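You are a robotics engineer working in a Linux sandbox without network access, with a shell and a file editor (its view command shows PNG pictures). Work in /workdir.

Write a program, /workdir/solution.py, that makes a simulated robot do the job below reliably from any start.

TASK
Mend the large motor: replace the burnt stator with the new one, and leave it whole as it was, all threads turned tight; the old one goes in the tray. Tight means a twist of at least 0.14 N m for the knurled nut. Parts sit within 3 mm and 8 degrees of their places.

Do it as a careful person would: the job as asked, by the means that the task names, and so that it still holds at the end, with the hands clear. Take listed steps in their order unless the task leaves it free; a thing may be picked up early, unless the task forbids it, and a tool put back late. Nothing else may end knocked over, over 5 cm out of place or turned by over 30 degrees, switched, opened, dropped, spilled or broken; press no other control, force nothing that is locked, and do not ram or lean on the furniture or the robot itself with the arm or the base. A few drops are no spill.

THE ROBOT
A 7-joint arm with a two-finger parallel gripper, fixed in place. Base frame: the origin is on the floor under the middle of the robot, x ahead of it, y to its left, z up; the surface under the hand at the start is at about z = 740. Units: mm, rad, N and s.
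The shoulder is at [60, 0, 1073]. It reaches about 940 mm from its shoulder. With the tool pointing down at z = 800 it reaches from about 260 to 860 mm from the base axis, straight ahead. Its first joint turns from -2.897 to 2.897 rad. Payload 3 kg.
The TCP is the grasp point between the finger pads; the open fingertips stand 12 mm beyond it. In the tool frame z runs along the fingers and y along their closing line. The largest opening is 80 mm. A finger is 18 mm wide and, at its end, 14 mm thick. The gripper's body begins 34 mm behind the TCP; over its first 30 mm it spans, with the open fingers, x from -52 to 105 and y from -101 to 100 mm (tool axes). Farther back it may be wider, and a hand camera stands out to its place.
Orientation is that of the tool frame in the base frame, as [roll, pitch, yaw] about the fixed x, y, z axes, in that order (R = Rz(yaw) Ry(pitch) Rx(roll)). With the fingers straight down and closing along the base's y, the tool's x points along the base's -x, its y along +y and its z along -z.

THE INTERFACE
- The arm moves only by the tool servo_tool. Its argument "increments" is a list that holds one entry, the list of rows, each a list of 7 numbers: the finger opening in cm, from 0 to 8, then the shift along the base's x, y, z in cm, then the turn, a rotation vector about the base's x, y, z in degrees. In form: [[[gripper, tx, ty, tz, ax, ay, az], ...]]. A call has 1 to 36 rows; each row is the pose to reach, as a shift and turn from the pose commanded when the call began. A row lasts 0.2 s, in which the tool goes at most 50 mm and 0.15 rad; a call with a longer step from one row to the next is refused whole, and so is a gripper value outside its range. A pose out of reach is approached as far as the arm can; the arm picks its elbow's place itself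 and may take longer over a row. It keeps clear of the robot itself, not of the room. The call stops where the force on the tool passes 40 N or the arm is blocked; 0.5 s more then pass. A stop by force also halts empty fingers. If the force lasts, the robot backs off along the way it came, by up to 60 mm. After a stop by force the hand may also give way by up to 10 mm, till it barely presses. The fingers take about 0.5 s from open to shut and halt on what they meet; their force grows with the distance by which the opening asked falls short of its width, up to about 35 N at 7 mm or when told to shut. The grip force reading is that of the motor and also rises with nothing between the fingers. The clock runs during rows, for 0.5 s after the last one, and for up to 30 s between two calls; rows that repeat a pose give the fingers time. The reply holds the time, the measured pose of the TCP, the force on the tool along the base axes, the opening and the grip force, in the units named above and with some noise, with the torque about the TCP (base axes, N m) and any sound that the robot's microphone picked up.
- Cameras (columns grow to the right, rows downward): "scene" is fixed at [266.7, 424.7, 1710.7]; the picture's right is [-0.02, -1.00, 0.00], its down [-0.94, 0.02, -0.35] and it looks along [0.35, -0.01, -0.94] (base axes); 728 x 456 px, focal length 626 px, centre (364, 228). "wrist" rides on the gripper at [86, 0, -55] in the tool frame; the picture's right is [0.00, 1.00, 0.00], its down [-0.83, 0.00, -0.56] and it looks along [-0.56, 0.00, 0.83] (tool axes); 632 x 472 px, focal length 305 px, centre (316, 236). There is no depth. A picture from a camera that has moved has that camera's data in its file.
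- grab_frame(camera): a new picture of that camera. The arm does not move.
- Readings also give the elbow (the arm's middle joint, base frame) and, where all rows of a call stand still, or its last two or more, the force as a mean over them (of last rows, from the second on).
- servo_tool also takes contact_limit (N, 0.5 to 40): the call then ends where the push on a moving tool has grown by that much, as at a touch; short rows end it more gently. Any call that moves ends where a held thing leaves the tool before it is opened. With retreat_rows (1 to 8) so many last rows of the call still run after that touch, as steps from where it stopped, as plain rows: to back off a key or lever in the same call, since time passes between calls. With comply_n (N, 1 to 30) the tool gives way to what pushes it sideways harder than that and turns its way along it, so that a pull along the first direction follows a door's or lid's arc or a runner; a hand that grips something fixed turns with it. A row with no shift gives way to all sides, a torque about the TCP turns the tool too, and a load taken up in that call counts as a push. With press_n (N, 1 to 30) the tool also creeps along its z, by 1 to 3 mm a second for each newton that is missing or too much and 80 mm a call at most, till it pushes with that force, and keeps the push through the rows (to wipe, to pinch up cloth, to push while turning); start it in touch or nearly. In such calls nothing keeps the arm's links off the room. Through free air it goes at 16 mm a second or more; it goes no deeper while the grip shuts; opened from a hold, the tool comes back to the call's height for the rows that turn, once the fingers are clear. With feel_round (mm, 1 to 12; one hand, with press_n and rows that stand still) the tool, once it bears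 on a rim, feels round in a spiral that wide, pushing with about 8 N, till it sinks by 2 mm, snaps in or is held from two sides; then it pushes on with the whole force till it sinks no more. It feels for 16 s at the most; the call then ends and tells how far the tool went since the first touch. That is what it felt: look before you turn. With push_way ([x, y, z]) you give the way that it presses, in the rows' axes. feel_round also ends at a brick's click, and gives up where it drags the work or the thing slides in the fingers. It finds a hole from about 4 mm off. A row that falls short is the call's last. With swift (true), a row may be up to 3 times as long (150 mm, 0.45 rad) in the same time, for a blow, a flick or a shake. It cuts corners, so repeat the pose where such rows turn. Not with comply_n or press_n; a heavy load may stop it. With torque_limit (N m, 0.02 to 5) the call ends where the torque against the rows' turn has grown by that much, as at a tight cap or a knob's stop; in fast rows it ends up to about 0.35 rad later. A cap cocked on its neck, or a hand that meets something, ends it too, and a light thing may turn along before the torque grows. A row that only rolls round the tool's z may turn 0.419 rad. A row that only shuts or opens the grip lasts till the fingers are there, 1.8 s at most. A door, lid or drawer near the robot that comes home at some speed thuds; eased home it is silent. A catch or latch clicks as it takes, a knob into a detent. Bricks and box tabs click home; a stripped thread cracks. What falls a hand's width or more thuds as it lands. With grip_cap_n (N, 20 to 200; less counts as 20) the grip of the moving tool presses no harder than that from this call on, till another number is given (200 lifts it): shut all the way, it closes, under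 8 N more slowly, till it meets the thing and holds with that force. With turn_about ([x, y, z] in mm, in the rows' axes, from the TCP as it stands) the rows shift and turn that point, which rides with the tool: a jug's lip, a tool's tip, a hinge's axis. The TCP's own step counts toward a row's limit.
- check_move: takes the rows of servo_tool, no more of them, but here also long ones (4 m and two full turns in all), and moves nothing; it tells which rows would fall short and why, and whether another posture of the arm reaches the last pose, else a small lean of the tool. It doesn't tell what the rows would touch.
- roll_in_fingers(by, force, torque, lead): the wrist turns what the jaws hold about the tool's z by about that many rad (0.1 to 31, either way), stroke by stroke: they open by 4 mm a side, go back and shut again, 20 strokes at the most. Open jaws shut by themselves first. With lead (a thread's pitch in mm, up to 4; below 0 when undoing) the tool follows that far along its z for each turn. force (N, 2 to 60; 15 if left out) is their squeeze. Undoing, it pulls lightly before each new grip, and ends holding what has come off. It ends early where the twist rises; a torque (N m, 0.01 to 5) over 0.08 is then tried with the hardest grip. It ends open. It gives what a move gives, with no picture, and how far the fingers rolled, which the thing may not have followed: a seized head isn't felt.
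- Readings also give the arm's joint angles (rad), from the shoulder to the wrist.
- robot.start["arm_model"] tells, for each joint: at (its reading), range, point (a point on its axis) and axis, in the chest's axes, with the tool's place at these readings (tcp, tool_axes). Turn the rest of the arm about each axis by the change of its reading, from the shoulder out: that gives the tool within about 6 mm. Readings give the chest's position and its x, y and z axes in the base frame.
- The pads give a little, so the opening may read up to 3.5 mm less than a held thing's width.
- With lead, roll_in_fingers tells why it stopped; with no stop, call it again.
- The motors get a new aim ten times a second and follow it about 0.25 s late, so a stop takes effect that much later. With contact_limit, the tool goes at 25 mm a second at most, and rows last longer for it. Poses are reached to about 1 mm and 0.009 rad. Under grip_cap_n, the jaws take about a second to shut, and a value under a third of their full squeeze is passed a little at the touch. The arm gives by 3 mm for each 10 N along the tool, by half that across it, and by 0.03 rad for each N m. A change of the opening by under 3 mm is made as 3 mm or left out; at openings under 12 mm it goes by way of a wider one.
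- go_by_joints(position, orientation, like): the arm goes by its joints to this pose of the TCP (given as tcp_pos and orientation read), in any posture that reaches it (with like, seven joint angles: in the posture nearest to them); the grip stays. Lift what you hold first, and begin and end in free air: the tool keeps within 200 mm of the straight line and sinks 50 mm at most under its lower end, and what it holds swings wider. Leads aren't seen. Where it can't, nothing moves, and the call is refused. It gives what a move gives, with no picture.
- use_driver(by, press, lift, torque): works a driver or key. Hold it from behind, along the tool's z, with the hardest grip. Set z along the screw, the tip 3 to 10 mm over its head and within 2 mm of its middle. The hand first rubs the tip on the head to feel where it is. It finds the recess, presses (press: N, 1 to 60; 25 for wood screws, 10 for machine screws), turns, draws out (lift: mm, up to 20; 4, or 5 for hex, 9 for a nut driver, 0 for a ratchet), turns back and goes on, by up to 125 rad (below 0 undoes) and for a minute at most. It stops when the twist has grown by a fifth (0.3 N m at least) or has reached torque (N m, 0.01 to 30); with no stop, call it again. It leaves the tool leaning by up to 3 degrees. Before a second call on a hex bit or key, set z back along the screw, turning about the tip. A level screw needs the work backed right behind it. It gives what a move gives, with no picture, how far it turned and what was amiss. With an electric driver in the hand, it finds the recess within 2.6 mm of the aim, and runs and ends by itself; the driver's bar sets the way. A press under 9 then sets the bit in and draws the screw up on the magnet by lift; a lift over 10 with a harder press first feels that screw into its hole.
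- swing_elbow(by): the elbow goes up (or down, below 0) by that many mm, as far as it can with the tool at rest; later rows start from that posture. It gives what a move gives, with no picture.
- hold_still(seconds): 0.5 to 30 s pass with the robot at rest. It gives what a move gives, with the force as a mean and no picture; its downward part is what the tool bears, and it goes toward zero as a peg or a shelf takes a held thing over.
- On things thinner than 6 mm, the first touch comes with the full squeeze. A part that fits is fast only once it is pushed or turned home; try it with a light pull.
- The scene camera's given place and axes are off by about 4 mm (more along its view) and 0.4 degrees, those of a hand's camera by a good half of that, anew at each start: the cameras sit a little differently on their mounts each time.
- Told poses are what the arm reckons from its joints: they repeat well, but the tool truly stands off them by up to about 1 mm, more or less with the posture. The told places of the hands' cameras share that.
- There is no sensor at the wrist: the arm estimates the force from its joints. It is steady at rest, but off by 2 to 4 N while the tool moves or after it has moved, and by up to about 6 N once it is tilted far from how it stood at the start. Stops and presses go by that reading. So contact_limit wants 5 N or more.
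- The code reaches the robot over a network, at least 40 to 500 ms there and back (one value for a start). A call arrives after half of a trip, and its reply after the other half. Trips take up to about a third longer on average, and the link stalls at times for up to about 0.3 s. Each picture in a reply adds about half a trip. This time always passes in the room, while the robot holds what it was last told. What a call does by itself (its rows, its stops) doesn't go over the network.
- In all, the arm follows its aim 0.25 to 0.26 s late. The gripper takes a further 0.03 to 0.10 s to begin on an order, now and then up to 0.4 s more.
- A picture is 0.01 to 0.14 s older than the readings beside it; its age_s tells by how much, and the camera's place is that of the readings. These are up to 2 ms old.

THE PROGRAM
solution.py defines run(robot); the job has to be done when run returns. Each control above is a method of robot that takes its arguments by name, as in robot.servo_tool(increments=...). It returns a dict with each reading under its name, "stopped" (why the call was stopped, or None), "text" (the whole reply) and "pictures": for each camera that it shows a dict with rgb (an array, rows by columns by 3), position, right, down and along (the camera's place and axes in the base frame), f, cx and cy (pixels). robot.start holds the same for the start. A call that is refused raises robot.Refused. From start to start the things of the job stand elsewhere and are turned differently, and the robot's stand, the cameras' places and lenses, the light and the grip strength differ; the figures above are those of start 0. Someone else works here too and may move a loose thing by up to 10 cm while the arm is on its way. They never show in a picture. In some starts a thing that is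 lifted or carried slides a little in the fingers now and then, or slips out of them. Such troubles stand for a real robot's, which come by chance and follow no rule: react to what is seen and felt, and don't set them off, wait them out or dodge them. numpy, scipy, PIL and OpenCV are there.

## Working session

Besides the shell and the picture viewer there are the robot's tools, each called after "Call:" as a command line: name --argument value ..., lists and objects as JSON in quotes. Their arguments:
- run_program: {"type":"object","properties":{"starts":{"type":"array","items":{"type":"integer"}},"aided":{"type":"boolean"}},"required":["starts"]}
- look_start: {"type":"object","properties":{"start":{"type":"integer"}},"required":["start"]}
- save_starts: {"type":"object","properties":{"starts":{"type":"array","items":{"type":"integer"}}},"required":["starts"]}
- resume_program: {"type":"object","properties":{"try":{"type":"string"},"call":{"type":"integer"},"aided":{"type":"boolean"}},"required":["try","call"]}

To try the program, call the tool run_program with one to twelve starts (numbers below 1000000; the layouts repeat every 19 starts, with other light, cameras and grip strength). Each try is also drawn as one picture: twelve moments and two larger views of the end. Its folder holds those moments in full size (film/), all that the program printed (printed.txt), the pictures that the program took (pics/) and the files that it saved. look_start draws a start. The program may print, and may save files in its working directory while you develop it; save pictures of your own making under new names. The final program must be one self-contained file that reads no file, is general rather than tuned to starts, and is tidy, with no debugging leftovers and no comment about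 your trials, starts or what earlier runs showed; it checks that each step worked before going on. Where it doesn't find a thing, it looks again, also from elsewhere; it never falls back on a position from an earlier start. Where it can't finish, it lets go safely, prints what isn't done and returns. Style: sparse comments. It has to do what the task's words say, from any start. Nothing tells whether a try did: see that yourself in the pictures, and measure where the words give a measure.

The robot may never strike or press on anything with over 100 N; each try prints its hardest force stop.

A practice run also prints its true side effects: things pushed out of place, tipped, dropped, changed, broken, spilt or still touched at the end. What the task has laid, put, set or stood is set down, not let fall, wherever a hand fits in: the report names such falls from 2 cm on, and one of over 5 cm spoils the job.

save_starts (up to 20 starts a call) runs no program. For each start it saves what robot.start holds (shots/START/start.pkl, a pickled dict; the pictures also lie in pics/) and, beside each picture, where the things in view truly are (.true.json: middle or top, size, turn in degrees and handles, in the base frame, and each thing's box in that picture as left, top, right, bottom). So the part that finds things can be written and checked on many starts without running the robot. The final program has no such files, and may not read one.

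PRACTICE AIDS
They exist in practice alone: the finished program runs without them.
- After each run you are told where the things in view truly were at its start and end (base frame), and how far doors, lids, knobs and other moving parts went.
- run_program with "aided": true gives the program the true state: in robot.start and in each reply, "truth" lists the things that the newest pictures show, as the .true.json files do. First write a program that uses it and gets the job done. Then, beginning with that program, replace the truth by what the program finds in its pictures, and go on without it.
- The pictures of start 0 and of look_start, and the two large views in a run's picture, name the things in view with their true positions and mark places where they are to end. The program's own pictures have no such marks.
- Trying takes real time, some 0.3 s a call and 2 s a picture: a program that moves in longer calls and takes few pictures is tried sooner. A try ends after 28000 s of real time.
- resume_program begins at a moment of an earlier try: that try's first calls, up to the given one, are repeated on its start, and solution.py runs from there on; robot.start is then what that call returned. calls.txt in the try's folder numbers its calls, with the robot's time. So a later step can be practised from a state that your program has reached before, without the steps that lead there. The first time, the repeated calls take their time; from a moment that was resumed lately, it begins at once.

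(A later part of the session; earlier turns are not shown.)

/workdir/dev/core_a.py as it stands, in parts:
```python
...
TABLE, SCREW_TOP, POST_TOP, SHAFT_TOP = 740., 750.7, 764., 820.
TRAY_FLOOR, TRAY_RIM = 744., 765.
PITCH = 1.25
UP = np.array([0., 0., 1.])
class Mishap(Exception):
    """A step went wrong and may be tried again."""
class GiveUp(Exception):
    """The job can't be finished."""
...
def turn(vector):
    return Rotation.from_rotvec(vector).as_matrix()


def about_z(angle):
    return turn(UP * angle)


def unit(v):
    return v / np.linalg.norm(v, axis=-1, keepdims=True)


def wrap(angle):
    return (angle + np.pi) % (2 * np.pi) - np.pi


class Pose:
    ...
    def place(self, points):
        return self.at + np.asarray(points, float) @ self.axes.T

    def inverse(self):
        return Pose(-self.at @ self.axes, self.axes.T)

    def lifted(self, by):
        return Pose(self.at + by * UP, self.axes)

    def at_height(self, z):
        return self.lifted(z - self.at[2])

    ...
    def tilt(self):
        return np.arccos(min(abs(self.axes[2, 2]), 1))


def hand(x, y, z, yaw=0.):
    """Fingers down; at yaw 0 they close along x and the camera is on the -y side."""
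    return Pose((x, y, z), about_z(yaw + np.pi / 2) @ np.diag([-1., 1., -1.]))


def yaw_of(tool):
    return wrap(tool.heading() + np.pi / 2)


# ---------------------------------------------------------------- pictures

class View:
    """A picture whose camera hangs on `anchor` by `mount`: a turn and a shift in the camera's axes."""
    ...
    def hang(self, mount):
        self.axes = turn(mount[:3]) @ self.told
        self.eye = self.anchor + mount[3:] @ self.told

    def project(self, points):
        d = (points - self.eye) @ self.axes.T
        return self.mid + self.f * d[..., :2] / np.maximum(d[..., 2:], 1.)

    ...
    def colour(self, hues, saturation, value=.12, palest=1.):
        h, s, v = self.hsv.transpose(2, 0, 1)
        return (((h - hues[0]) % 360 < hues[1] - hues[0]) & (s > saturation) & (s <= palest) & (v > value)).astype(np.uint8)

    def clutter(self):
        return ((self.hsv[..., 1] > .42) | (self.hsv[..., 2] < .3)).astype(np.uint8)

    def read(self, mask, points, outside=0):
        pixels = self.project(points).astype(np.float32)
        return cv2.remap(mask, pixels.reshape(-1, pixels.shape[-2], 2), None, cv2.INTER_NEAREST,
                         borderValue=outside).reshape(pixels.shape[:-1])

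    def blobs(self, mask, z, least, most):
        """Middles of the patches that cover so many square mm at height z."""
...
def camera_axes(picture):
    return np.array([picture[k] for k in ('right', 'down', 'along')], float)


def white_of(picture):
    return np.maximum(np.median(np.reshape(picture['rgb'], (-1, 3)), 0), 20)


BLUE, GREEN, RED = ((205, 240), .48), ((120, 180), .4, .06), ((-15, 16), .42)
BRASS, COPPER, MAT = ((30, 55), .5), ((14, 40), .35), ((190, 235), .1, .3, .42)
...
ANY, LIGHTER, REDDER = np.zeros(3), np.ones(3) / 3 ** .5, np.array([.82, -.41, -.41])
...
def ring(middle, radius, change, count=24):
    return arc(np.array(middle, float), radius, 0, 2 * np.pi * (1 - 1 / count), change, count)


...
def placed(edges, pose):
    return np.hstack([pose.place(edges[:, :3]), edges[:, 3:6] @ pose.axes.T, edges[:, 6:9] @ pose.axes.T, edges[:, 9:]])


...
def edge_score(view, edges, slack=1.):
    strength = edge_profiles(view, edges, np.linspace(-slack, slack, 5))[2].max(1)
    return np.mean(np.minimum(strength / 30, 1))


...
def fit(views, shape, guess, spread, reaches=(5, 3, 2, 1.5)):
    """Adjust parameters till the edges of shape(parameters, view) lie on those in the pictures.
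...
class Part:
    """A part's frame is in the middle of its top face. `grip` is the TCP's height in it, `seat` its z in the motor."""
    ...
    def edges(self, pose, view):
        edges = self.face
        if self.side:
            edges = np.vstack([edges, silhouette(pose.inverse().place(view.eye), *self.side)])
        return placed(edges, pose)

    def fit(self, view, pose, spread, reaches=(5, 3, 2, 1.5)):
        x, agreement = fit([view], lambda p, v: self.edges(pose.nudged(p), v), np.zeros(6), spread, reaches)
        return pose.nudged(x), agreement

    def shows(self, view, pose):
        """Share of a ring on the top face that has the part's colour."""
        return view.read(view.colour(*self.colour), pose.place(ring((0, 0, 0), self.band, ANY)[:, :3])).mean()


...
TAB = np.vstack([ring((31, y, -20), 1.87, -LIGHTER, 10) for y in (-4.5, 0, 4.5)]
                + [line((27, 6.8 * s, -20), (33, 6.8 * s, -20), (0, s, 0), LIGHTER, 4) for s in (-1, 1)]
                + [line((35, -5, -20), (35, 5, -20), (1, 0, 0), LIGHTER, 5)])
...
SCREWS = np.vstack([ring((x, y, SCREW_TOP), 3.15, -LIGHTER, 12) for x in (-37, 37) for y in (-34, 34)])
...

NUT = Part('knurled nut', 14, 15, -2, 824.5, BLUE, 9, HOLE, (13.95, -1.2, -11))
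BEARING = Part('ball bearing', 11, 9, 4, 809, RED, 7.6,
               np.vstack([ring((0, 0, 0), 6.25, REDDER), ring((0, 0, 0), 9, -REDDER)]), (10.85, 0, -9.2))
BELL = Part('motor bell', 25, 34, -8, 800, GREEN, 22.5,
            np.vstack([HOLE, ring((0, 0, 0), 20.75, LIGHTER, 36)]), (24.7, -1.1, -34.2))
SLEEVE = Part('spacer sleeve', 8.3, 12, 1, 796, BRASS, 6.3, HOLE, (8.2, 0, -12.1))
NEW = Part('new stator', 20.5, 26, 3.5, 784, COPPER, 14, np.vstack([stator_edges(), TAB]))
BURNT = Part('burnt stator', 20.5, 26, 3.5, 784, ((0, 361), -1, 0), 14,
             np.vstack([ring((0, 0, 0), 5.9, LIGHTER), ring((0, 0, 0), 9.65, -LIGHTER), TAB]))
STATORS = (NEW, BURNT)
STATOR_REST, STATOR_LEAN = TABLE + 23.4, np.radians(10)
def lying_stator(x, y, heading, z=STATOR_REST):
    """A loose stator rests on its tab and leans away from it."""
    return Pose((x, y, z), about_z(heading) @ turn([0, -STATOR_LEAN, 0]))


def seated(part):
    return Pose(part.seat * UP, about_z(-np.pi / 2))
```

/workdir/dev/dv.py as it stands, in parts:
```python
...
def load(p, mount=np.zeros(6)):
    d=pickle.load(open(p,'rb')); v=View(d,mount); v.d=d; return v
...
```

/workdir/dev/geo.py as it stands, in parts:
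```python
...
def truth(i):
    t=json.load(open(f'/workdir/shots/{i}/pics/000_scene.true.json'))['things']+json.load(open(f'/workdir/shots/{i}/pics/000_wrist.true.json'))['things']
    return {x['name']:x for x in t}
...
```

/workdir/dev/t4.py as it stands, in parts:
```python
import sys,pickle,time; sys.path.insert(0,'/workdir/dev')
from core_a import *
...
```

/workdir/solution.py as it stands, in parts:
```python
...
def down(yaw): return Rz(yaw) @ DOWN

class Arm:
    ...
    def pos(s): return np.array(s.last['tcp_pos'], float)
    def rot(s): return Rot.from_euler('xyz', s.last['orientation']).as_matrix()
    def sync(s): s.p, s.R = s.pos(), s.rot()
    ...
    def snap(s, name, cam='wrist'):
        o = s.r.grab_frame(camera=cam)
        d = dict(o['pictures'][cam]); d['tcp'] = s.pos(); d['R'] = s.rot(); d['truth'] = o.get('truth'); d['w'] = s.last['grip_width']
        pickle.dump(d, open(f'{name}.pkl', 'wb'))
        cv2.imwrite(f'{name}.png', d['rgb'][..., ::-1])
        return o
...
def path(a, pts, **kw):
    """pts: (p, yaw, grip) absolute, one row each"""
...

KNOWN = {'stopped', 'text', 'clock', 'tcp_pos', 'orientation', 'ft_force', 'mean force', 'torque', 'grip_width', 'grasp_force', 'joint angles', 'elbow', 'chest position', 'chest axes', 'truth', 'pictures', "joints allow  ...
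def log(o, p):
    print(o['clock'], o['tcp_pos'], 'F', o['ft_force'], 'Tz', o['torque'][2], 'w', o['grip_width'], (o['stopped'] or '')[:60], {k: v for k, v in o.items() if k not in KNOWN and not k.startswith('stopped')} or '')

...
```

```bash
cd /workdir; cat > dev/core_b.py <<'EOF'


# ---------------------------------------------------------------- arm

class Arm:
    def __init__(self, robot):
        self.robot, self.reading, self.frame, self.opening = robot, robot.start, Pose(), 80.
        self.aim = self.tool

    @property
    def tool(self):
        axes = Rotation.from_euler('xyz', self.reading['orientation']).as_matrix()
        return self.frame.inverse() @ Pose(self.reading['tcp_pos'], axes)

    def reframe(self, pose):
        self.frame, self.aim = self.frame @ pose, pose.inverse() @ self.aim

    def rows(self, steps):
        rows = []
        for pose, opening in steps:
            shift = self.frame.axes @ (pose.at - self.aim.at)
            spin = self.frame.axes @ Rotation.from_matrix(pose.axes @ self.aim.axes.T).as_rotvec()
            rows.append([float(x) for x in (opening / 10, *shift / 10, *np.degrees(spin))])
        return rows

    def send(self, steps, **limits):
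        """Run (pose, opening) steps; tells whether they were cut short."""
        for first in range(0, len(steps), 36):
            batch = steps[first:first + 36]
            self.reading = self.robot.servo_tool(increments=[self.rows(batch)], **limits)
            self.aim, self.opening = batch[-1]
            if self.reading['stopped'] or 'press_n' in limits:
                self.aim = self.tool
                return True
        return False

    def go(self, pose, opening=None, step=40.):
        opening = self.opening if opening is None else opening
        for _ in range(2):
            if self.send([(p, opening) for p in between(self.aim, pose, step) + [pose]]):
                raise Mishap(f"the arm stopped on its way ({self.reading['stopped']})")
            if np.abs(self.tool.at - pose.at).max() < 1.2:
                return
            self.aim = self.tool

    def probe(self, pose, step=3., force=6):
        """Move slowly till something is touched; tells whether it was."""
        return self.send([(p, self.opening) for p in between(self.aim, pose, step) + [pose]], contact_limit=force)

    def feel_down(self, width):
        self.send([(self.aim, self.opening)] * 3, press_n=8, feel_round=width)

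    def grip(self, opening):
        self.send([(self.aim, opening)] * 3)

    def holds(self, part):
        return self.opening == 0 and -4 < self.reading['grip_width'] - 2 * part.radius < 2

    def raise_elbow(self):
        self.reading = self.robot.swing_elbow(by=300)


def between(a, b, step, swing=.13):
    """Evenly spaced poses from a to b; the hand never turns through its back side."""
    yaw = yaw_of(b) - yaw_of(a)
    lean = Rotation.from_matrix(about_z(-yaw) @ b.axes @ a.axes.T).as_rotvec()
    count = int(max(np.linalg.norm(b.at - a.at) / step, np.hypot(yaw, np.linalg.norm(lean)) / swing)) + 1
    return [Pose(a.at + t * (b.at - a.at), about_z(t * yaw) @ turn(t * lean) @ a.axes)
            for t in np.arange(1, count + 1) / count]


# ---------------------------------------------------------------- finding things

def floor_grid(z=TABLE):
    x, y = np.meshgrid(np.arange(-340., 340, 2), np.arange(-340., 280, 2))
    return np.stack([x, y, np.full_like(x, z)], -1)


def find_motor_top(view):
    """The blue nut that has a green bell under it and the mat around it."""
    green, mat = view.colour(*GREEN), view.colour(*MAT)
    best, found = .7, None
    for x, y, _ in view.blobs(view.colour(*BLUE), NUT.seat - 3, 250, 1800):
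        bell = view.read(green, np.stack([ring((x, y, z), 22, ANY)[:, :3] for z in (780, 790, 800)])).mean()
        around = view.read(mat, np.stack([ring((x, y, TABLE), r, ANY)[:, :3] for r in (65, 75, 90)])).mean()
        if bell > .3 and bell + around > best:
            best, found = bell + around, np.array([x, y, 0])
    return found


def find_posts(view, motor):
    """Heading of the yellow posts that flank the stator's tab."""
    points = np.stack([ring((0, 0, POST_TOP), r, ANY, 180)[:, :3] for r in range(26, 42)])
    hits = points[view.read(view.colour(*BRASS), motor + points) > 0]
    return np.arctan2(*hits.mean(0)[1::-1]) if len(hits) > 30 else None


def find_tray(view):
    red = cv2.morphologyEx(view.colour(*RED), cv2.MORPH_OPEN, np.ones((3, 3)))
    mask = view.read(red, floor_grid(TRAY_RIM)) & view.read(red, floor_grid(TABLE + 2))
    contours, _ = cv2.findContours(mask, cv2.RETR_EXTERNAL, cv2.CHAIN_APPROX_SIMPLE)
    for contour in sorted(contours, key=cv2.contourArea, reverse=True)[:3]:
        middle, size, angle = cv2.minAreaRect(contour * 2)
        if 95 < min(size) and max(size) < 125:
            return Pose((*(floor_grid()[0, 0, :2] + middle), TRAY_FLOOR), about_z(np.radians(angle)))
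    return None


def candidates(view, part):
    area = np.pi * part.radius ** 2
    if part is BURNT:
        return view.blobs(view.colour((0, 361), -1, -1) - view.colour((0, 361), -1, .27), STATOR_REST - 8, .6 * area, 3 * area)
    if part is NEW:
        return view.blobs(view.colour(*COPPER), STATOR_REST, .35 * area, 1.6 * area)
    if part is BEARING:
        return view.blobs(view.colour(*RED), TABLE + part.height, .15 * area, .9 * area)
    return view.blobs(view.colour(*part.colour), TABLE + part.height / 2, .6 * area, 4 * area)


def fit_loose(view, part, point):
    """Pose of a part that stands on the bench near this point, or None."""
    if part in STATORS:
        hub = lambda p, _: placed(part.face[:48], Pose((*p, STATOR_REST)))
        (x, y), _ = fit([view], hub, point[:2], (4, 4), (7, 4, 2))
        guess = max((lying_stator(x, y, a) for a in np.radians(range(0, 360, 3))),
                    key=lambda p: edge_score(view, placed(TAB, p), 1.5) + edge_score(view, part.edges(p, view)))
        pose, agreement = part.fit(view, guess, (2, 2, .3, .015, .015, .1), (3, 2, 1.5))
        if edge_score(view, placed(TAB, pose)) < .4:
            return None
    else:
        guess = Pose((*point[:2], TABLE + part.height), about_z(-np.pi / 2))
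        pose, agreement = part.fit(view, guess, (4, 4, .01, 1e-4, 1e-4, 1e-4), (8, 5, 3, 2, 1.5))
    return pose if agreement > .6 and part.shows(view, pose) > .4 else None


def fit_on_shaft(view, part):
    """Pose of a part that sits on the shaft at any height, or None."""
    poses = [seated(part).at_height(z) for z in np.arange(part.seat - 3, SHAFT_TOP + part.height + 1, .5)]
    guess = max(poses, key=lambda p: edge_score(view, part.edges(p, view)) * (.3 + part.shows(view, p)))
    pose, agreement = part.fit(view, guess, (.1, .1, 1, 1e-4, 1e-4, .03), (2, 1.5))
    return pose if agreement > .4 and part.shows(view, pose) > .4 else None


def on_shaft(pose):
    return pose is not None and np.hypot(*pose.at[:2]) < 3


# ---------------------------------------------------------------- the job

TRAVEL = 850.
OVERVIEW = hand(-20, -130, 1000)
OUTLOOKS = (OVERVIEW, hand(-110, -40, 980), hand(70, -40, 980), hand(-60, -230, 980))
STROKE = np.radians(120)
BODY = np.array([(x, y, -34.) for x in (-52, 105) for y in (-101, 100)])
FINGERS_DOWN = np.diag([1., -1., -1.])


class Job:
    def __init__(self, robot):
        self.robot, self.arm = robot, Arm(robot)
        wrist = robot.start['pictures']['wrist']
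        self.white = white_of(wrist)
        self.mount = np.r_[0, 0, 0, camera_axes(wrist) @ (np.array(wrist['position']) - robot.start['tcp_pos'])]
        self.place = {part: seated(part) for part in (NUT, BEARING, BELL, SLEEVE, BURNT)}
        self.held = self.tray = self.clutter = self.mat_corner = self.view = None

    def look(self, balance=False):
        self.arm.reading = reply = self.robot.grab_frame(camera='wrist')
        picture = reply['pictures']['wrist']
        if balance:
            self.white = white_of(picture)
        self.view = View(picture, self.arm.frame, reply['tcp_pos'], self.mount, self.white)
        return self.view

    def look_from_above(self):
        picture = self.robot.grab_frame(camera='scene')['pictures']['scene']
        return View(picture, self.arm.frame, picture['position'], np.zeros(6), white_of(picture))

    def travel(self, pose, opening=None, height=TRAVEL):
        """Up, across and down."""
        arm = self.arm
        if np.hypot(*(pose.at - arm.aim.at)[:2]) > 12 or abs(yaw_of(pose) - yaw_of(arm.aim)) > .2:
            if arm.aim.at[2] < height - 2:
                arm.go(arm.aim.at_height(height))
            if pose.at[2] < height - 2:
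                arm.go(pose.at_height(height), opening)
        arm.go(pose, opening)

    # ---- getting to know the bench

    def find_motor(self):
        arm, start = self.arm, self.arm.aim
        for back, yaw in ((0, 0), (120, 0), (120, .9), (160, -.9), (200, 1.5)):
            if back:
                arm.go(Pose(start.at - back * unit(start.at * [1, 1, 0]) + 40 * UP, about_z(yaw) @ start.axes))
            motor = find_motor_top(self.look_from_above())
            if motor is None:
                motor = find_motor_top(self.look())
            if motor is not None:
                break
        else:
            raise GiveUp('the motor was not found')
        arm.reframe(Pose(motor, about_z(np.arctan2(motor[1], motor[0]) - np.pi / 2)))
        arm.go(Pose(OVERVIEW.at, arm.aim.axes))
        for pose in (OVERVIEW, hand(0, -40, 950), hand(-30, -40, 950, -.8), hand(0, -40, 950, .8)):
            arm.go(pose)
            view = self.look(balance=pose is OVERVIEW)
            motor = find_motor_top(view)
            posts = None if motor is None else find_posts(view, motor)
            if posts is not None:
                arm.reframe(Pose(motor, about_z(posts + np.pi / 2)))
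                return
        raise GiveUp('the motor was not recognised from close by')

    def calibrate(self):
        """Views of the nut and the plate's screws from several sides give the motor's pose and the camera's mount."""
        views, marks = [], []
        for z, yaw in ((910, 0), (850, 1.1), (850, -1.1), (865, 0)):
            self.arm.go(hand(0, 0, z, yaw))
            view = self.look()
            near = [p for p in view.blobs(view.colour(*BLUE), NUT.seat - 5, 400, 1800) if np.hypot(*p[:2]) < 20]
            if not near:
                raise Mishap('the nut is not in view')
            pose, _ = NUT.fit(view, Pose((*near[0][:2], NUT.seat)), (4, 4, .01, 1e-4, 1e-4, 1e-4), (8, 5, 3, 2))
            views.append(view)
            marks.append(view.project(pose.at))
        spread = np.array([.005, .005, .005, 3, 3, 5])

        def misses(p):
            for view in views:
                view.hang(self.mount + p[:6])
            return np.r_[np.ravel([v.project(np.r_[p[6:], NUT.seat]) - m for v, m in zip(views, marks)]) / .3, p[:6] / spread]

        def shape(p, view):
            view.hang(self.mount + p[:6])
            motor = Pose((*p[6:8], 0), about_z(p[8]))
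            return np.vstack([NUT.edges(motor.lifted(NUT.seat), view), placed(SCREWS, motor)])

        rough = least_squares(misses, np.zeros(8), x_scale=np.r_[spread, 1, 1]).x
        heading = max(np.radians(np.arange(-15, 15, .5)),
                      key=lambda a: sum(edge_score(v, shape(np.r_[rough, a], v), 2) for v in views))
        x, agreement = fit(views, shape, np.r_[rough, heading], np.r_[2 * spread, 5, 5, .05], (5, 4, 2.5, 1.5, 1.5))
        if agreement < .6:
            raise Mishap('the views of the motor do not agree')
        self.mount = self.mount + x[:6]
        self.arm.reframe(Pose((*x[6:8], 0), about_z(x[8])))

    def survey(self):
        self.travel(OVERVIEW)
        self.arm.raise_elbow()
        view, grid = self.look(), floor_grid()
        self.clutter = view.read(view.clutter(), grid, outside=1)
        mat = cv2.morphologyEx(view.read(view.colour(*MAT), grid), cv2.MORPH_OPEN, np.ones((9, 9)))
        _, labels, stats, _ = cv2.connectedComponentsWithStats(mat)
        if len(stats) < 2:
            raise Mishap('the mat is not in view')
        self.mat_corner = np.percentile(grid[labels == 1 + np.argmax(stats[1:, cv2.CC_STAT_AREA])][:, :2], 99.5, axis=0)
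        self.tray = find_tray(view)
        for point in self.in_reach(candidates(view, NEW))[:1]:
            self.place[NEW] = Pose(point)

    def in_reach(self, points, near=(0, 0)):
        points = [p for p in points if np.all(p[:2] < self.mat_corner + 15) and np.hypot(*p[:2]) < 380]
        return sorted(points, key=lambda p: np.hypot(*(p[:2] - near[:2])))

    def outlook(self, point, z):
        x, y = np.minimum(point[:2] - [0, 25], self.mat_corner - [100, 60])
        return hand(x, y, z)

    def find_near(self, part, point, reach):
        view = self.look()
        for guess in self.in_reach(candidates(view, part), point)[:4]:
            pose = fit_loose(view, part, guess) if np.hypot(*(guess - point)[:2]) < reach else None
            if pose is not None:
                return pose
        return None

    def check_shaft(self, part):
        self.travel(hand(0, 0, TRAVEL))
        return fit_on_shaft(self.look(), part)

    def locate(self, part):
        """Look for a part where it was last, then all over the bench."""
        last = self.place.get(part)
        pose = self.check_shaft(part) if on_shaft(last) else None
        if pose is None and last is not None:
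            pose = self.inspect(part, last.at)
        for outlook in OUTLOOKS:
            if pose is None:
                self.travel(outlook)
                for point in self.in_reach(candidates(self.look(), part))[:3]:
                    pose = pose or self.inspect(part, point)
        pose = pose or self.check_shaft(part)
        if pose is None:
            raise Mishap(f'the {part.name} was not found')
        self.place[part] = pose
        return pose

    def inspect(self, part, point):
        self.travel(self.outlook(point, 875 if part in STATORS else TRAVEL))
        return self.find_near(part, point, 130)

    # ---- planning

    def crowding(self, tool):
        """How far the gripper's body would come beyond the mat's far edges, where wall and leaflet stand,
        or too near the motor."""
        beyond = np.maximum(tool.place(BODY)[:, :2].max(0) - self.mat_corner + 15, 0).sum()
        wide = any(on_shaft(self.place.get(part)) for part in (BELL, *STATORS))
        near = 0
        for z, radius in ((SHAFT_TOP, 4), (BELL.seat, 25 if wide else 4)):
            x, y, depth = tool.inverse().place((0, 0, z))
            gap = np.linalg.norm(np.maximum([max(-52 - x, x - 105) - radius, abs(y) - 101 - radius, depth + 34], 0))
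            near = max(near, 10 - gap)
        return beyond + 10 * near

    def in_the_way(self, part, pose, tool):
        """Share of the room for the fingertips that other things take up."""
        r = part.radius
        points = tool.place([[(x, side * y, 12) for x in (-10, -5, 0, 5, 10) for y in np.linspace(r + 4, r + 24, 6)]
                             for side in (-1, 1)])
        own = np.zeros(self.view.size[::-1], np.uint8)
        hull = np.vstack([ring((0, 0, z), r + 2, ANY)[:, :3] for z in (0, -part.height)])
        cv2.fillConvexPoly(own, cv2.convexHull(np.int32(self.view.project(pose.place(hull)))), 1)
        if part in STATORS:
            tab = [(x, y, z) for x in (15, 37) for y in (-9, 9) for z in (-19, -26)]
            cv2.fillConvexPoly(own, cv2.convexHull(np.int32(self.view.project(pose.place(tab)))), 1)
        return self.view.read(self.view.clutter() & (1 - own), points).mean()

    def plan_grip(self, part, pose):
        """The part's pose, turned to suit the hand if it is round, and the hand's pose in the part's frame."""
        options = []
        for angle in np.radians(range(-120, 121, 30) if part in STATORS else range(-120, 121, 15)):
            if part in STATORS:
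                turned, hold = pose, Pose(part.grip * UP, about_z(angle) @ FINGERS_DOWN)
            else:
                turned, hold = Pose(pose.at, about_z(angle - np.pi / 2)), Pose(part.grip * UP, FINGERS_DOWN)
            tool = turned @ hold
            yaw = yaw_of(tool)
            cost = 4 * abs(yaw) + 4 * abs(angle) + 100 * max(abs(yaw) - 2.1, 0)
            if not on_shaft(pose):
                cost += self.crowding(tool) + 150 * self.in_the_way(part, pose, tool)
            options.append((cost, turned, hold))
        return min(options, key=lambda option: option[0])[1:]

    def free_spot(self, part):
        """The nearest clear place in front of the motor."""
        grid = floor_grid()
        taken = self.clutter.copy()
        for other, pose in self.place.items():
            if other is not part:
                taken[np.linalg.norm(grid[..., :2] - pose.at[:2], axis=2) < other.radius] = 1
        room = 2 * cv2.distanceTransform(1 - taken, cv2.DIST_L2, 5)
        x, y = grid[..., 0], grid[..., 1]
        cost = np.hypot(x + 20, y + 100) + 20 * np.maximum(part.radius + 36 - room, 0)
        cost[(y > -100) | (x > self.mat_corner[0] - 115)] = np.inf
        return grid[np.unravel_index(np.argmin(cost), cost.shape)]

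    # ---- handling

    def pick(self, part):
        arm, opening = self.arm, 2 * part.radius + 16
        pose, hold = self.plan_grip(part, self.locate(part))
        if on_shaft(pose):
            if abs(pose.at[2] - part.seat) < 1.5:
                pose = seated(part)
            if part is NUT:
                self.unscrew(pose)
                return
            self.travel((pose @ hold).at_height(SHAFT_TOP + 18), opening)
        else:
            self.travel(pose @ hold @ Pose((0, 0, -36)), opening)
            pose = self.refine(part, pose)
        tool = pose @ hold
        if not on_shaft(pose):
            arm.go(tool @ Pose((0, 0, -28)))
        arm.probe(tool, step=5)
        if np.linalg.norm(arm.tool.at - tool.at) > 3:
            raise Mishap(f'the fingers met something on the way to the {part.name}')
        arm.grip(0)
        if not arm.holds(part):
            raise Mishap(f'the {part.name} is not in the fingers')
        self.held = hold.inverse()
        self.lift(part)

    def refine(self, part, pose):
        """A last look before gripping."""
        view = self.look()
        spread = (1.5, 1.5, .3, .015, .015, .03) if part in STATORS else (2, 2, .01, 1e-4, 1e-4, 1e-4)
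        seen, agreement = part.fit(view, pose, spread)
        if agreement < .55 or part.shows(view, seen) < .4:
            raise Mishap(f'the {part.name} is no longer there')
        return seen

    def carry_height(self, part):
        return SHAFT_TOP + 8 + part.height + part.grip

    def lift(self, part):
        arm = self.arm
        top = arm.aim.at_height(self.carry_height(part))
        if on_shaft(arm.aim):
            if arm.probe(top, step=5, force=15):
                raise Mishap(f'the {part.name} did not come off the shaft')
        else:
            arm.go(top, step=25)

    def measure_held(self, part):
        arm = self.arm
        view = self.look()
        if not arm.holds(part):
            raise Mishap(f'the {part.name} has left the fingers')
        seen, agreement = part.fit(view, arm.tool @ self.held, (1, 1, 2, .03, .03, .03))
        return view

    def carry(self, part, goal):
        """Bring the held part over its goal; returns the picture from there."""
        self.place[part] = Pose((*self.arm.tool.at[:2], part.seat), goal.axes)
        self.travel((goal @ self.held.inverse()).at_height(self.carry_height(part)), height=self.carry_height(part))
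        return self.measure_held(part)

    def release(self, part, gap=16):
        arm = self.arm
        if not arm.holds(part):
            raise Mishap(f'the {part.name} has left the fingers')
        self.place[part] = arm.tool @ self.held
        arm.grip(2 * part.radius + gap)
        self.held = None
        arm.go(arm.aim.at_height(TRAVEL), step=25)

    def set_down(self, part, goal, gap=16):
        arm, tool = self.arm, goal @ self.held.inverse()
        arm.go(tool.lifted(25), step=25)
        if not arm.probe(tool.lifted(-6)) or abs(arm.tool.at[2] - tool.at[2]) > 4:
            raise Mishap(f'the {part.name} did not come to rest where it should')
        self.release(part, gap)

    def park(self, part):
        for _ in range(4):
            spot = self.free_spot(part)
            goal = seated(part).lifted(TABLE + part.height - part.seat)
            goal.at[:2] = spot[:2]
            view = self.carry(part, goal)
            grid = floor_grid()
            offset = grid - spot
            below = (np.linalg.norm(offset, axis=2) < part.radius + 22) & (offset[..., 1] < 8)
            blocked = view.read(view.clutter(), grid) & below
            if blocked.sum() < 6:
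                self.set_down(part, goal)
                return
            self.clutter |= cv2.dilate(blocked, np.ones((15, 15), np.uint8))
        raise Mishap(f'there is no room for the {part.name}')

    def scrap(self, part):
        for outlook in (None, *OUTLOOKS):
            if self.tray is None and outlook:
                self.travel(outlook)
                self.tray = find_tray(self.look())
            if self.tray is None:
                continue
            options = [Pose(self.tray.place((x, y, part.height)), about_z(yaw - np.pi / 2))
                       for x in (-6, 0, 6) for y in (-6, 0, 6) for yaw in np.radians(range(-120, 121, 10))]
            goal = min(options, key=lambda p: self.crowding(p @ self.held.inverse())
                       + 4 * abs(yaw_of(p @ self.held.inverse())) + np.hypot(*(p.at - self.tray.at)[:2]))
            before, self.tray = self.tray, find_tray(self.carry(part, goal))
            if self.tray is not None and np.linalg.norm(self.tray.at - before.at) < 6:
                self.set_down(part, goal, gap=8)
                return
        raise Mishap('the tray was not found')

    def slide_on(self, part):
        arm = self.arm
        self.carry(part, seated(part))
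        home = seated(part) @ self.held.inverse()
        arm.go(home.at_height(self.carry_height(part)))
        arm.probe(home.lifted(-4), step=4)
        for width in (2, 2, 3, 4):
            if arm.tool.at[2] > home.at[2] + 1.5 and arm.holds(part):
                arm.feel_down(width)
        if abs(arm.tool.at[2] - home.at[2]) > 2:
            raise Mishap(f'the {part.name} did not go down to its seat')
        self.release(part)
        self.check_seated(part)

    def check_seated(self, part):
        pose = self.check_shaft(part)
        if pose is None or abs(pose.at[2] - part.seat) > 2:
            raise Mishap(f'the {part.name} is not on its seat')
        self.place[part] = seated(part)

    # ---- the nut

    def stroke(self, way, regrip=True, **limits):
        """Turn the nut a third of a turn, up (+1) or down (-1) its thread. Returns by how much the wrist lags."""
        arm, z = self.arm, self.arm.aim.at[2]
        first = hand(0, 0, z, -way * STROKE / 2)
        last = hand(0, 0, z + way * PITCH * STROKE / (2 * np.pi), way * STROKE / 2)
        steps, wide = [], 2 * NUT.radius + 10
        if regrip:
            steps = [(arm.aim, wide)] * 2 + [(p, wide) for p in between(arm.aim, first, 40, .36) + [first]] + [(first, 0)] * 3
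            if arm.send(steps):
                raise Mishap('the hand was stopped at the nut')
        if not arm.holds(NUT):
            raise Mishap('the nut is not in the fingers')
        arm.send([(p, 0) for p in between(first, last, 40, .36) + [last]], **limits)
        return way * (yaw_of(last) - yaw_of(arm.tool))

    def comes_off(self):
        """A light pull tells whether the thread still holds."""
        arm, rest = self.arm, self.arm.aim
        before = arm.tool.at[2]
        arm.send([(rest.lifted(dz), 0) for dz in (1.5, 3, 3)])
        if arm.tool.at[2] - before > 1.8:
            return True
        arm.send([(rest, 0)] * 2)
        return False

    def unscrew(self, pose):
        arm = self.arm
        tool = hand(0, 0, pose.at[2] + NUT.grip, -STROKE / 2)
        self.travel(tool.lifted(22), 2 * NUT.radius + 10)
        if arm.probe(tool, step=5):
            raise Mishap('the fingers met something on the way to the nut')
        for _ in range(30):
            self.stroke(+1)
            if arm.aim.at[2] - NUT.grip - NUT.height > SHAFT_TOP - 5 and self.comes_off():
                self.held = Pose(NUT.grip * UP, FINGERS_DOWN).inverse()
                self.lift(NUT)
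                return
        raise Mishap('the nut does not come off')

    def screw_on(self, part):
        arm = self.arm
        self.carry(NUT, Pose(NUT.seat * UP, about_z(STROKE / 2 - np.pi / 2)))
        home = Pose(NUT.seat * UP, about_z(STROKE / 2 - np.pi / 2)) @ self.held.inverse()
        arm.probe(home.lifted(3), step=2)
        if arm.tool.at[2] - home.at[2] > 9.2:
            arm.feel_down(2)
        arm.send([(hand(0, 0, arm.tool.at[2] - 1, STROKE / 2), 0)] * 2)
        self.stroke(-1, regrip=False)
        if self.comes_off():
            raise Mishap('the thread did not take')
        self.held, self.place[NUT] = None, seated(NUT)
        stalls = 0
        for _ in range(26):
            lag = self.stroke(-1, torque_limit=.5)
            near = arm.tool.at[2] < home.at[2] + 1.5
            stalls = stalls + 1 if near and lag > .007 else 0
            if stalls == 2:
                break
        else:
            raise Mishap('the nut did not come tight')
        arm.grip(2 * NUT.radius + 16)
        arm.go(arm.aim.at_height(TRAVEL), step=25)
        self.check_seated(NUT)

    # ---- sequence

    def persist(self, action, *args):
        for _ in range(5):
            try:
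                return action(*args)
            except Mishap as mishap:
                print(f'{mishap}; trying again')
                self.back_off()
        raise GiveUp('it went wrong five times')

    def back_off(self):
        arm = self.arm
        arm.aim = arm.tool
        if self.held is None or arm.reading['grip_width'] < 5:
            self.held = None
            arm.grip(min(arm.reading['grip_width'] + 10, 80))
        if arm.aim.at[2] < TRAVEL:
            arm.probe(arm.aim.at_height(TRAVEL + 10), step=5, force=20)

    def move(self, part, deliver):
        if self.held is None:
            self.pick(part)
        deliver(part)

    def steps(self):
        yield 'find the motor', self.find_motor
        yield 'measure the motor', self.calibrate
        yield 'look over the bench', self.survey
        for part in (NUT, BEARING, BELL, SLEEVE):
            yield f'take off the {part.name}', self.move, part, self.park
        yield 'put the burnt stator in the tray', self.move, BURNT, self.scrap
        for part in (NEW, SLEEVE, BELL, BEARING):
            yield f'fit the {part.name}', self.move, part, self.slide_on
        yield 'screw the nut on tight', self.move, NUT, self.screw_on
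        yield 'take the hand clear', self.travel, OVERVIEW, 80


def run(robot):
    job = Job(robot)
    steps = list(job.steps())
    for index, (_, *action) in enumerate(steps):
        try:
            job.persist(*action)
        except (GiveUp, robot.Refused) as reason:
            print(f'Stopped, as {reason}. Not done:', '; '.join(step[0] for step in steps[index:]))
            return
    print('The motor is mended.')
EOF
cat > dev/wrap.py <<'EOF'


# ================= development logging
import pickle, time, traceback
np.set_printoptions(precision=2, suppress=True, linewidth=220)
LOG = open('log.txt', 'w', buffering=1)
def L(*a): print(*a, file=LOG)
class Spy:
    def __init__(s, robot): s.r = robot; s.start = robot.start; s.Refused = robot.Refused; s.job = None; s.n = 0; s.pic = 0; s.truth = {}; s.note(robot.start)
    def note(s, o):
        for t in o.get('truth') or []: s.truth[t['name']] = t
    def __getattr__(s, name):
        def call(**kw):
            o = getattr(s.r, name)(**kw); s.n += 1; s.note(o); j = s.job; F = j.arm.frame.inverse()
            if name == 'grab_frame':
                s.pic += 1; cam = kw['camera']; d = dict(o['pictures'][cam]); d.update(tcp=o['tcp_pos'], ori=o['orientation'], frame=(j.arm.frame.at, j.arm.frame.axes), mount=j.mount, white=j.white, truth=o.get('truth'), w=o['grip_width'], held=j.held and (j.held.at, j.held.axes))
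                d['rgb'] = cv2.imencode('.png', d['rgb'])[1]
                pickle.dump(d, open(f'v{s.pic:03d}.pkl', 'wb')); L(f'{s.n} pic v{s.pic:03d} {cam}')
            elif 'tcp_pos' in o:
                T = F @ Pose(o['tcp_pos'], Rotation.from_euler('xyz', o['orientation']).as_matrix())
                extra = {k: v for k, v in o.items() if k not in KNOWN and not k.startswith('stopped')}
                L(s.n, o['clock'], name[:5], {k[:5]: v for k, v in kw.items() if k != 'increments'} or '', T.at.round(1), 'yaw %.1f tilt %.1f' % (np.degrees(yaw_of(T)), np.degrees(T.tilt())), 'F', (np.array(o['ft_force']) @ j.arm.frame.axes).round(1), 'Tz', o['torque'][2], 'w', o['grip_width'], 'elb %.0f' % F.place(o['elbow'])[0], (o['stopped'] or '')[:110], extra or '')
            else: L(s.n, name, o['text'])
            return o
        return call
KNOWN = {'stopped', 'text', 'clock', 'tcp_pos', 'orientation', 'ft_force', 'mean force', 'torque', 'grip_width', 'grasp_force', 'joint angles', 'elbow', 'chest position', 'chest axes', 'truth', 'pictures', "joints allow a turn about the tool's z of", 'stops so far'}
SPY = None
def true_of(part):
    t = SPY.truth.get(part.name)
    if not t: return ''
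    F = SPY.job.arm.frame
    return 'true c', F.inverse().place(t['centre']).round(1), 'yaw', round(np.degrees(wrap(np.radians(t['yaw']) - F.heading()))), 'tilt', t['tilt']
def desc(p): return p and (p.at.round(2), 'hd %.1f tilt %.1f' % (np.degrees(p.heading()), np.degrees(p.tilt())))
_fit = Part.fit
def _pfit(self, view, pose, spread, *a):
    p, ag = _fit(self, view, pose, spread, *a)
    L('    fit', self.name, *desc(p), 'moved', (p.at - pose.at).round(1), 'agree %.2f shows %.2f' % (ag, self.shows(view, p)), *true_of(self)); return p, ag
Part.fit = _pfit
def spy_on(name):
    f = getattr(Job, name)
    def g(self, *a, **k):
        L('>>', name, *[x.name if isinstance(x, Part) else desc(x) if isinstance(x, Pose) else '' for x in a])
        try: r = f(self, *a, **k)
        except Mishap as m: L('!!', name, m); raise
        if name == 'stroke': L('    lag %.4f' % r, *true_of(NUT))
        if name == 'calibrate': L('    mount', np.degrees(self.mount[:3]), self.mount[3:], 'motor', self.arm.frame.at, np.degrees(self.arm.frame.heading()), *true_of(NUT))
        if name == 'survey': L('    mat', self.mat_corner, 'tray', desc(self.tray), 'new', desc(self.place.get(NEW)), *true_of(NEW))
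        if name == 'plan_grip': L('    plan', desc(r[0]), 'tool yaw', np.degrees(yaw_of(r[0] @ r[1])), 'crowd', self.crowding(r[0] @ r[1]))
        return r
    setattr(Job, name, g)
for _n in 'find_motor calibrate survey locate pick plan_grip park scrap slide_on screw_on unscrew stroke measure_held check_seated back_off'.split(): spy_on(_n)
_run, _init = run, Job.__init__
def _jinit(self, robot): _init(self, robot); robot.job = self
Job.__init__ = _jinit
def run(robot):
    global SPY
    SPY = Spy(robot)
    try: _run(SPY)
    except Exception: L(traceback.format_exc()); print(traceback.format_exc()[-600:])
    print('clock', SPY.job.arm.reading['clock'])
EOF
cat > dev/build.sh <<'EOF'
#!/bin/bash
# build.sh [dev]
cd /workdir; cat dev/core_a.py dev/core_b.py > dev/core.py; cp dev/core.py solution.py
[ "$1" = dev ] && cat dev/wrap.py $2 >> solution.py
python3 -c "import ast;ast.parse(open('/workdir/solution.py').read())"
EOF
chmod +x dev/build.sh; dev/build.sh dev
cat > dev/t5.py <<'EOF'
import sys,pickle,time; sys.path.insert(0,'/workdir/dev')
from core import *
np.set_printoptions(precision=2,suppress=True,linewidth=200)
class Fake:
    def __init__(s,n):
        s.n=n; s.start=pickle.load(open(f'shots/{n}/start.pkl','rb')); s.q=[]
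    def grab_frame(s,camera):
        d=pickle.load(open(f'runs/012_start{s.n}/{s.q.pop(0)}.pkl','rb')); s.d=d
        return dict(pictures={camera:d},tcp_pos=d['tcp'],orientation=Rotation.from_matrix(d['R']).as_euler('xyz'))
    def swing_elbow(s,by): return s.start
Arm.go=lambda *a,**k:None
for n in (1,4,5,6,9,13,16):
    r=Fake(n); j=Job(r); r.q=['sc','over','c0','c1','c2','c3','over']; t=time.time()
    j.find_motor(); a=(j.arm.frame.at,np.degrees(j.arm.frame.heading()).round(1)); j.calibrate(); t1=time.time()-t; j.survey()
    F=j.arm.frame; T={x['name']:x for x in r.d['truth']}; loc=lambda p:F.inverse().place(p).round(1)
    print(n,a,F.at,np.degrees(F.heading()).round(2),loc(T['knurled nut']['centre']),'t%.1f'%t1,'mat',j.mat_corner,'tray',j.tray and j.tray.at,loc(T['scrap'].get('centre',T['scrap'].get('top'))),'spot',j.free_spot(BELL))
    for k in ('s0','s1','s2'):
        r.q=[k]; t=time.time(); p=j.find_near(NEW,j.place[NEW].at,130)
        if p is None: print('   none'); continue
        q,h=j.plan_grip(NEW,p)
        print('    ',j.place[NEW].at,p.at,np.degrees(p.heading()).round(1),np.degrees(p.tilt()).round(1),round(np.degrees(wrap(np.radians(T['new stator']['yaw']-90)-F.heading()))),'tab %.2f'%edge_score(j.view,placed(TAB,p)),'t%.1f'%(time.time()-t),'grip yaw',np.degrees(yaw_of(q@h)).round(),np.degrees(h.heading()).round(),j.crowding(q@h).round(),j.in_the_way(NEW,p,q@h).round(2))
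    r.q=['t0']; tr=find_tray(j.look()); print('     tray',tr and tr.at)
EOF
python3 dev/t5.py | sed 's/np.float64//g; s/array//g'
```

```text
1 (([163.21, 669.74,   0.  ]), (2.1)) [163.95 672.33   0.  ] -0.23 [ -0.9  -0.3 817. ] t0.3 mat [218. 204.] tray [100.34 -65.6  744.  ] [ 99.3 -65.9 744. ] spot [ -20. -102.  740.]
     [-32.7   60.91 763.4 ] [-34.65  63.41 763.35] 57.2 10.1 57 tab 0.97 t0.1 grip yaw 28.0 -120.0 100.0 0.0
     [-32.7   60.91 763.4 ] [-34.89  63.58 763.36] 57.0 10.1 57 tab 0.86 t0.1 grip yaw 27.0 -120.0 100.0 0.0
     [-32.7   60.91 763.4 ] [-34.58  63.63 763.36] 57.2 10.0 57 tab 0.88 t0.1 grip yaw 28.0 -120.0 100.0 0.05
     tray [100.56 -65.48 744.  ]
4 (([212.01, 566.71,   0.  ]), (1.4)) [213.09 571.73   0.  ] -0.04 [ -0.1   0.3 817. ] t0.3 mat [218. 204.] tray [ 109.25 -103.2   744.  ] [ 109.  -102.6  744. ] spot [ -20. -102.  740.]
     [-13.62 183.39 763.4 ] [-14.11 187.17 763.36] -74.0 9.7 -74 tab 0.86 t0.1 grip yaw -14.0 -30.0 77.0 0.0
     [-13.62 183.39 763.4 ] [-14.42 187.12 763.35] -73.8 9.9 -74 tab 0.77 t0.1 grip yaw -14.0 -30.0 77.0 0.0
     [-13.62 183.39 763.4 ] [-14.36 187.16 763.32] -73.9 9.8 -74 tab 0.85 t0.1 grip yaw -14.0 -30.0 77.0 0.0
     tray [ 109.44 -102.88  744.  ]
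5 (([665.31, -63.14,   0.  ]), (-88.3)) [672.34 -62.75   0.  ] -89.96 [  0.2  -0.3 817. ] t0.3 mat [218. 204.] tray [134.9   4.3 744. ] [134.3   3.6 744. ] spot [ -20. -102.  740.]
     [-33.14 178.13 763.4 ] [-32.62 181.25 763.39] -178.7 9.7 -179 tab 0.86 t0.1 grip yaw 1.0 90.0 47.0 0.0
     [-33.14 178.13 763.4 ] [-32.95 181.22 763.38] -178.5 9.8 -179 tab 0.83 t0.1 grip yaw 1.0 90.0 47.0 0.0
     [-33.14 178.13 763.4 ] [-32.82 181.39 763.44] -178.6 9.9 -179 tab 0.86 t0.1 grip yaw 1.0 90.0 47.0 0.0
     tray [134.94   3.58 744.  ]Traceback (most recent call last):
  File "/workdir/dev/t5.py", line 14, in <module>
    j.find_motor(); a=(j.arm.frame.at,np.degrees(j.arm.frame.heading()).round(1)); j.calibrate(); t1=time.time()-t; j.survey()
                                                                                                                    ~~~~~~~~^^
  File "/workdir/dev/core.py", line 549, in survey
    view, grid = self.look(), floor_grid()
                 ~~~~~~~~~^^
  File "/workdir/dev/core.py", line 466, in look
    self.arm.reading = reply = self.robot.grab_frame(camera='wrist')
                               ~~~~~~~~~~~~~~~~~~~~~^^^^^^^^^^^^^^^^
  File "/workdir/dev/t5.py", line 8, in grab_frame
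    d=pickle.load(open(f'runs/012_start{s.n}/{s.q.pop(0)}.pkl','rb')); s.d=d
                                              ~~~~~~~^^^
IndexError: pop from empty list
```

```bash
cd /workdir; sed -i "s/    def grab_frame(s,camera):/    def grab_frame(s,camera):\n        if camera=='scene': return s.start/; s/r.q=\['sc','over'/r.q=['over'/; s/for n in (1,4,5,6,9,13,16)/for n in (6,9,13,16)/" dev/t5.py; python3 dev/t5.py | sed 's/np.float64//g; s/array//g'
```

```text
6 (([585.61, 431.88,   0.  ]), (-42.0)) [589.45 431.05   0.  ] -44.88 [  0.4   0.4 817. ] t0.3 mat [216. 200.] tray [140.83  -1.15 744.  ] [141.1  -0.7 744. ] spot [ -20. -102.  740.]
     [-153.51  -20.35  763.4 ] [-155.39  -18.06  763.37] 87.3 10.1 87 tab 0.97 t0.1 grip yaw 117.0 -60.0 0.0 0.0
     [-153.51  -20.35  763.4 ] [-155.45  -17.93  763.36] 87.3 10.1 87 tab 0.86 t0.1 grip yaw 117.0 -60.0 0.0 0.0
     [-153.51  -20.35  763.4 ] [-155.36  -17.87  763.38] 87.4 10.2 87 tab 0.87 t0.1 grip yaw 117.0 -60.0 0.0 0.0
     tray [140.78  -1.65 744.  ]
9 (([ 667.21, -162.41,    0.  ]), (-87.9)) [ 671.95 -163.09    0.  ] -89.99 [ -0.1   0.1 817. ] t0.3 mat [216. 204.] tray [152.3  -19.43 744.  ] [150.9 -20.  744. ] spot [ -20. -102.  740.]
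     [-42.34  84.62 763.4 ] [-40.31  88.72 763.43] 154.8 9.8 155 tab 0.89 t0.1 grip yaw -146.0 -30.0 40.0 0.0
     [-42.34  84.62 763.4 ] [-40.34  88.49 763.44] 154.9 9.9 155 tab 0.85 t0.1 grip yaw -145.0 -30.0 40.0 0.0
     [-42.34  84.62 763.4 ] [-40.18  88.44 763.42] 154.9 10.0 155 tab 0.89 t0.1 grip yaw -145.0 -30.0 39.0 0.0
     tray [152.37 -20.68 744.  ]
13 (([214.41, 562.7 ,   0.  ]), (2.4)) [212.69 571.96   0.  ] -0.0 [  0.3   0.  817. ] t0.3 mat [218. 204.] tray [129.4 -38.2 744. ] [129.3 -39.  744. ] spot [ -20. -102.  740.]
     [  38.94 -163.43  763.4 ] [  38.59 -162.16  763.37] 29.3 10.1 29 tab 0.88 t0.1 grip yaw 89.0 -30.0 0.0 0.0
     [  38.94 -163.43  763.4 ] [  38.64 -162.34  763.35] 29.3 10.2 29 tab 0.88 t0.1 grip yaw 59.0 -60.0 0.0 0.0
     [  38.94 -163.43  763.4 ] [  38.55 -161.86  763.38] 29.5 9.9 29 tab 0.88 t0.1 grip yaw 89.0 -30.0 0.0 0.0
     tray [128.97 -38.65 744.  ]
16 (([479.37, 393.5 ,   0.  ]), (-42.1)) [485.64 395.38   0.  ] -45.09 [ -0.9  -1.4 817. ] t0.3 mat [216. 206.] tray [119.28  28.02 744.  ] [117.9  25.6 744. ] spot [ -20. -102.  740.]
     [-26.25 106.34 763.4 ] [-27.04 110.38 763.43] -14.2 10.2 -14 tab 0.87 t0.1 grip yaw 15.0 -60.0 11.0 0.0
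     [-26.25 106.34 763.4 ] [-26.82 109.8  763.37] -14.2 10.0 -14 tab 0.85 t0.1 grip yaw 15.0 -60.0 17.0 0.0
     [-26.25 106.34 763.4 ] [-27.21 110.01 763.32] -14.3 9.9 -14 tab 0.77 t0.1 grip yaw 15.0 -60.0 15.0 0.0
     tray [119.9   27.11 744.  ]
```

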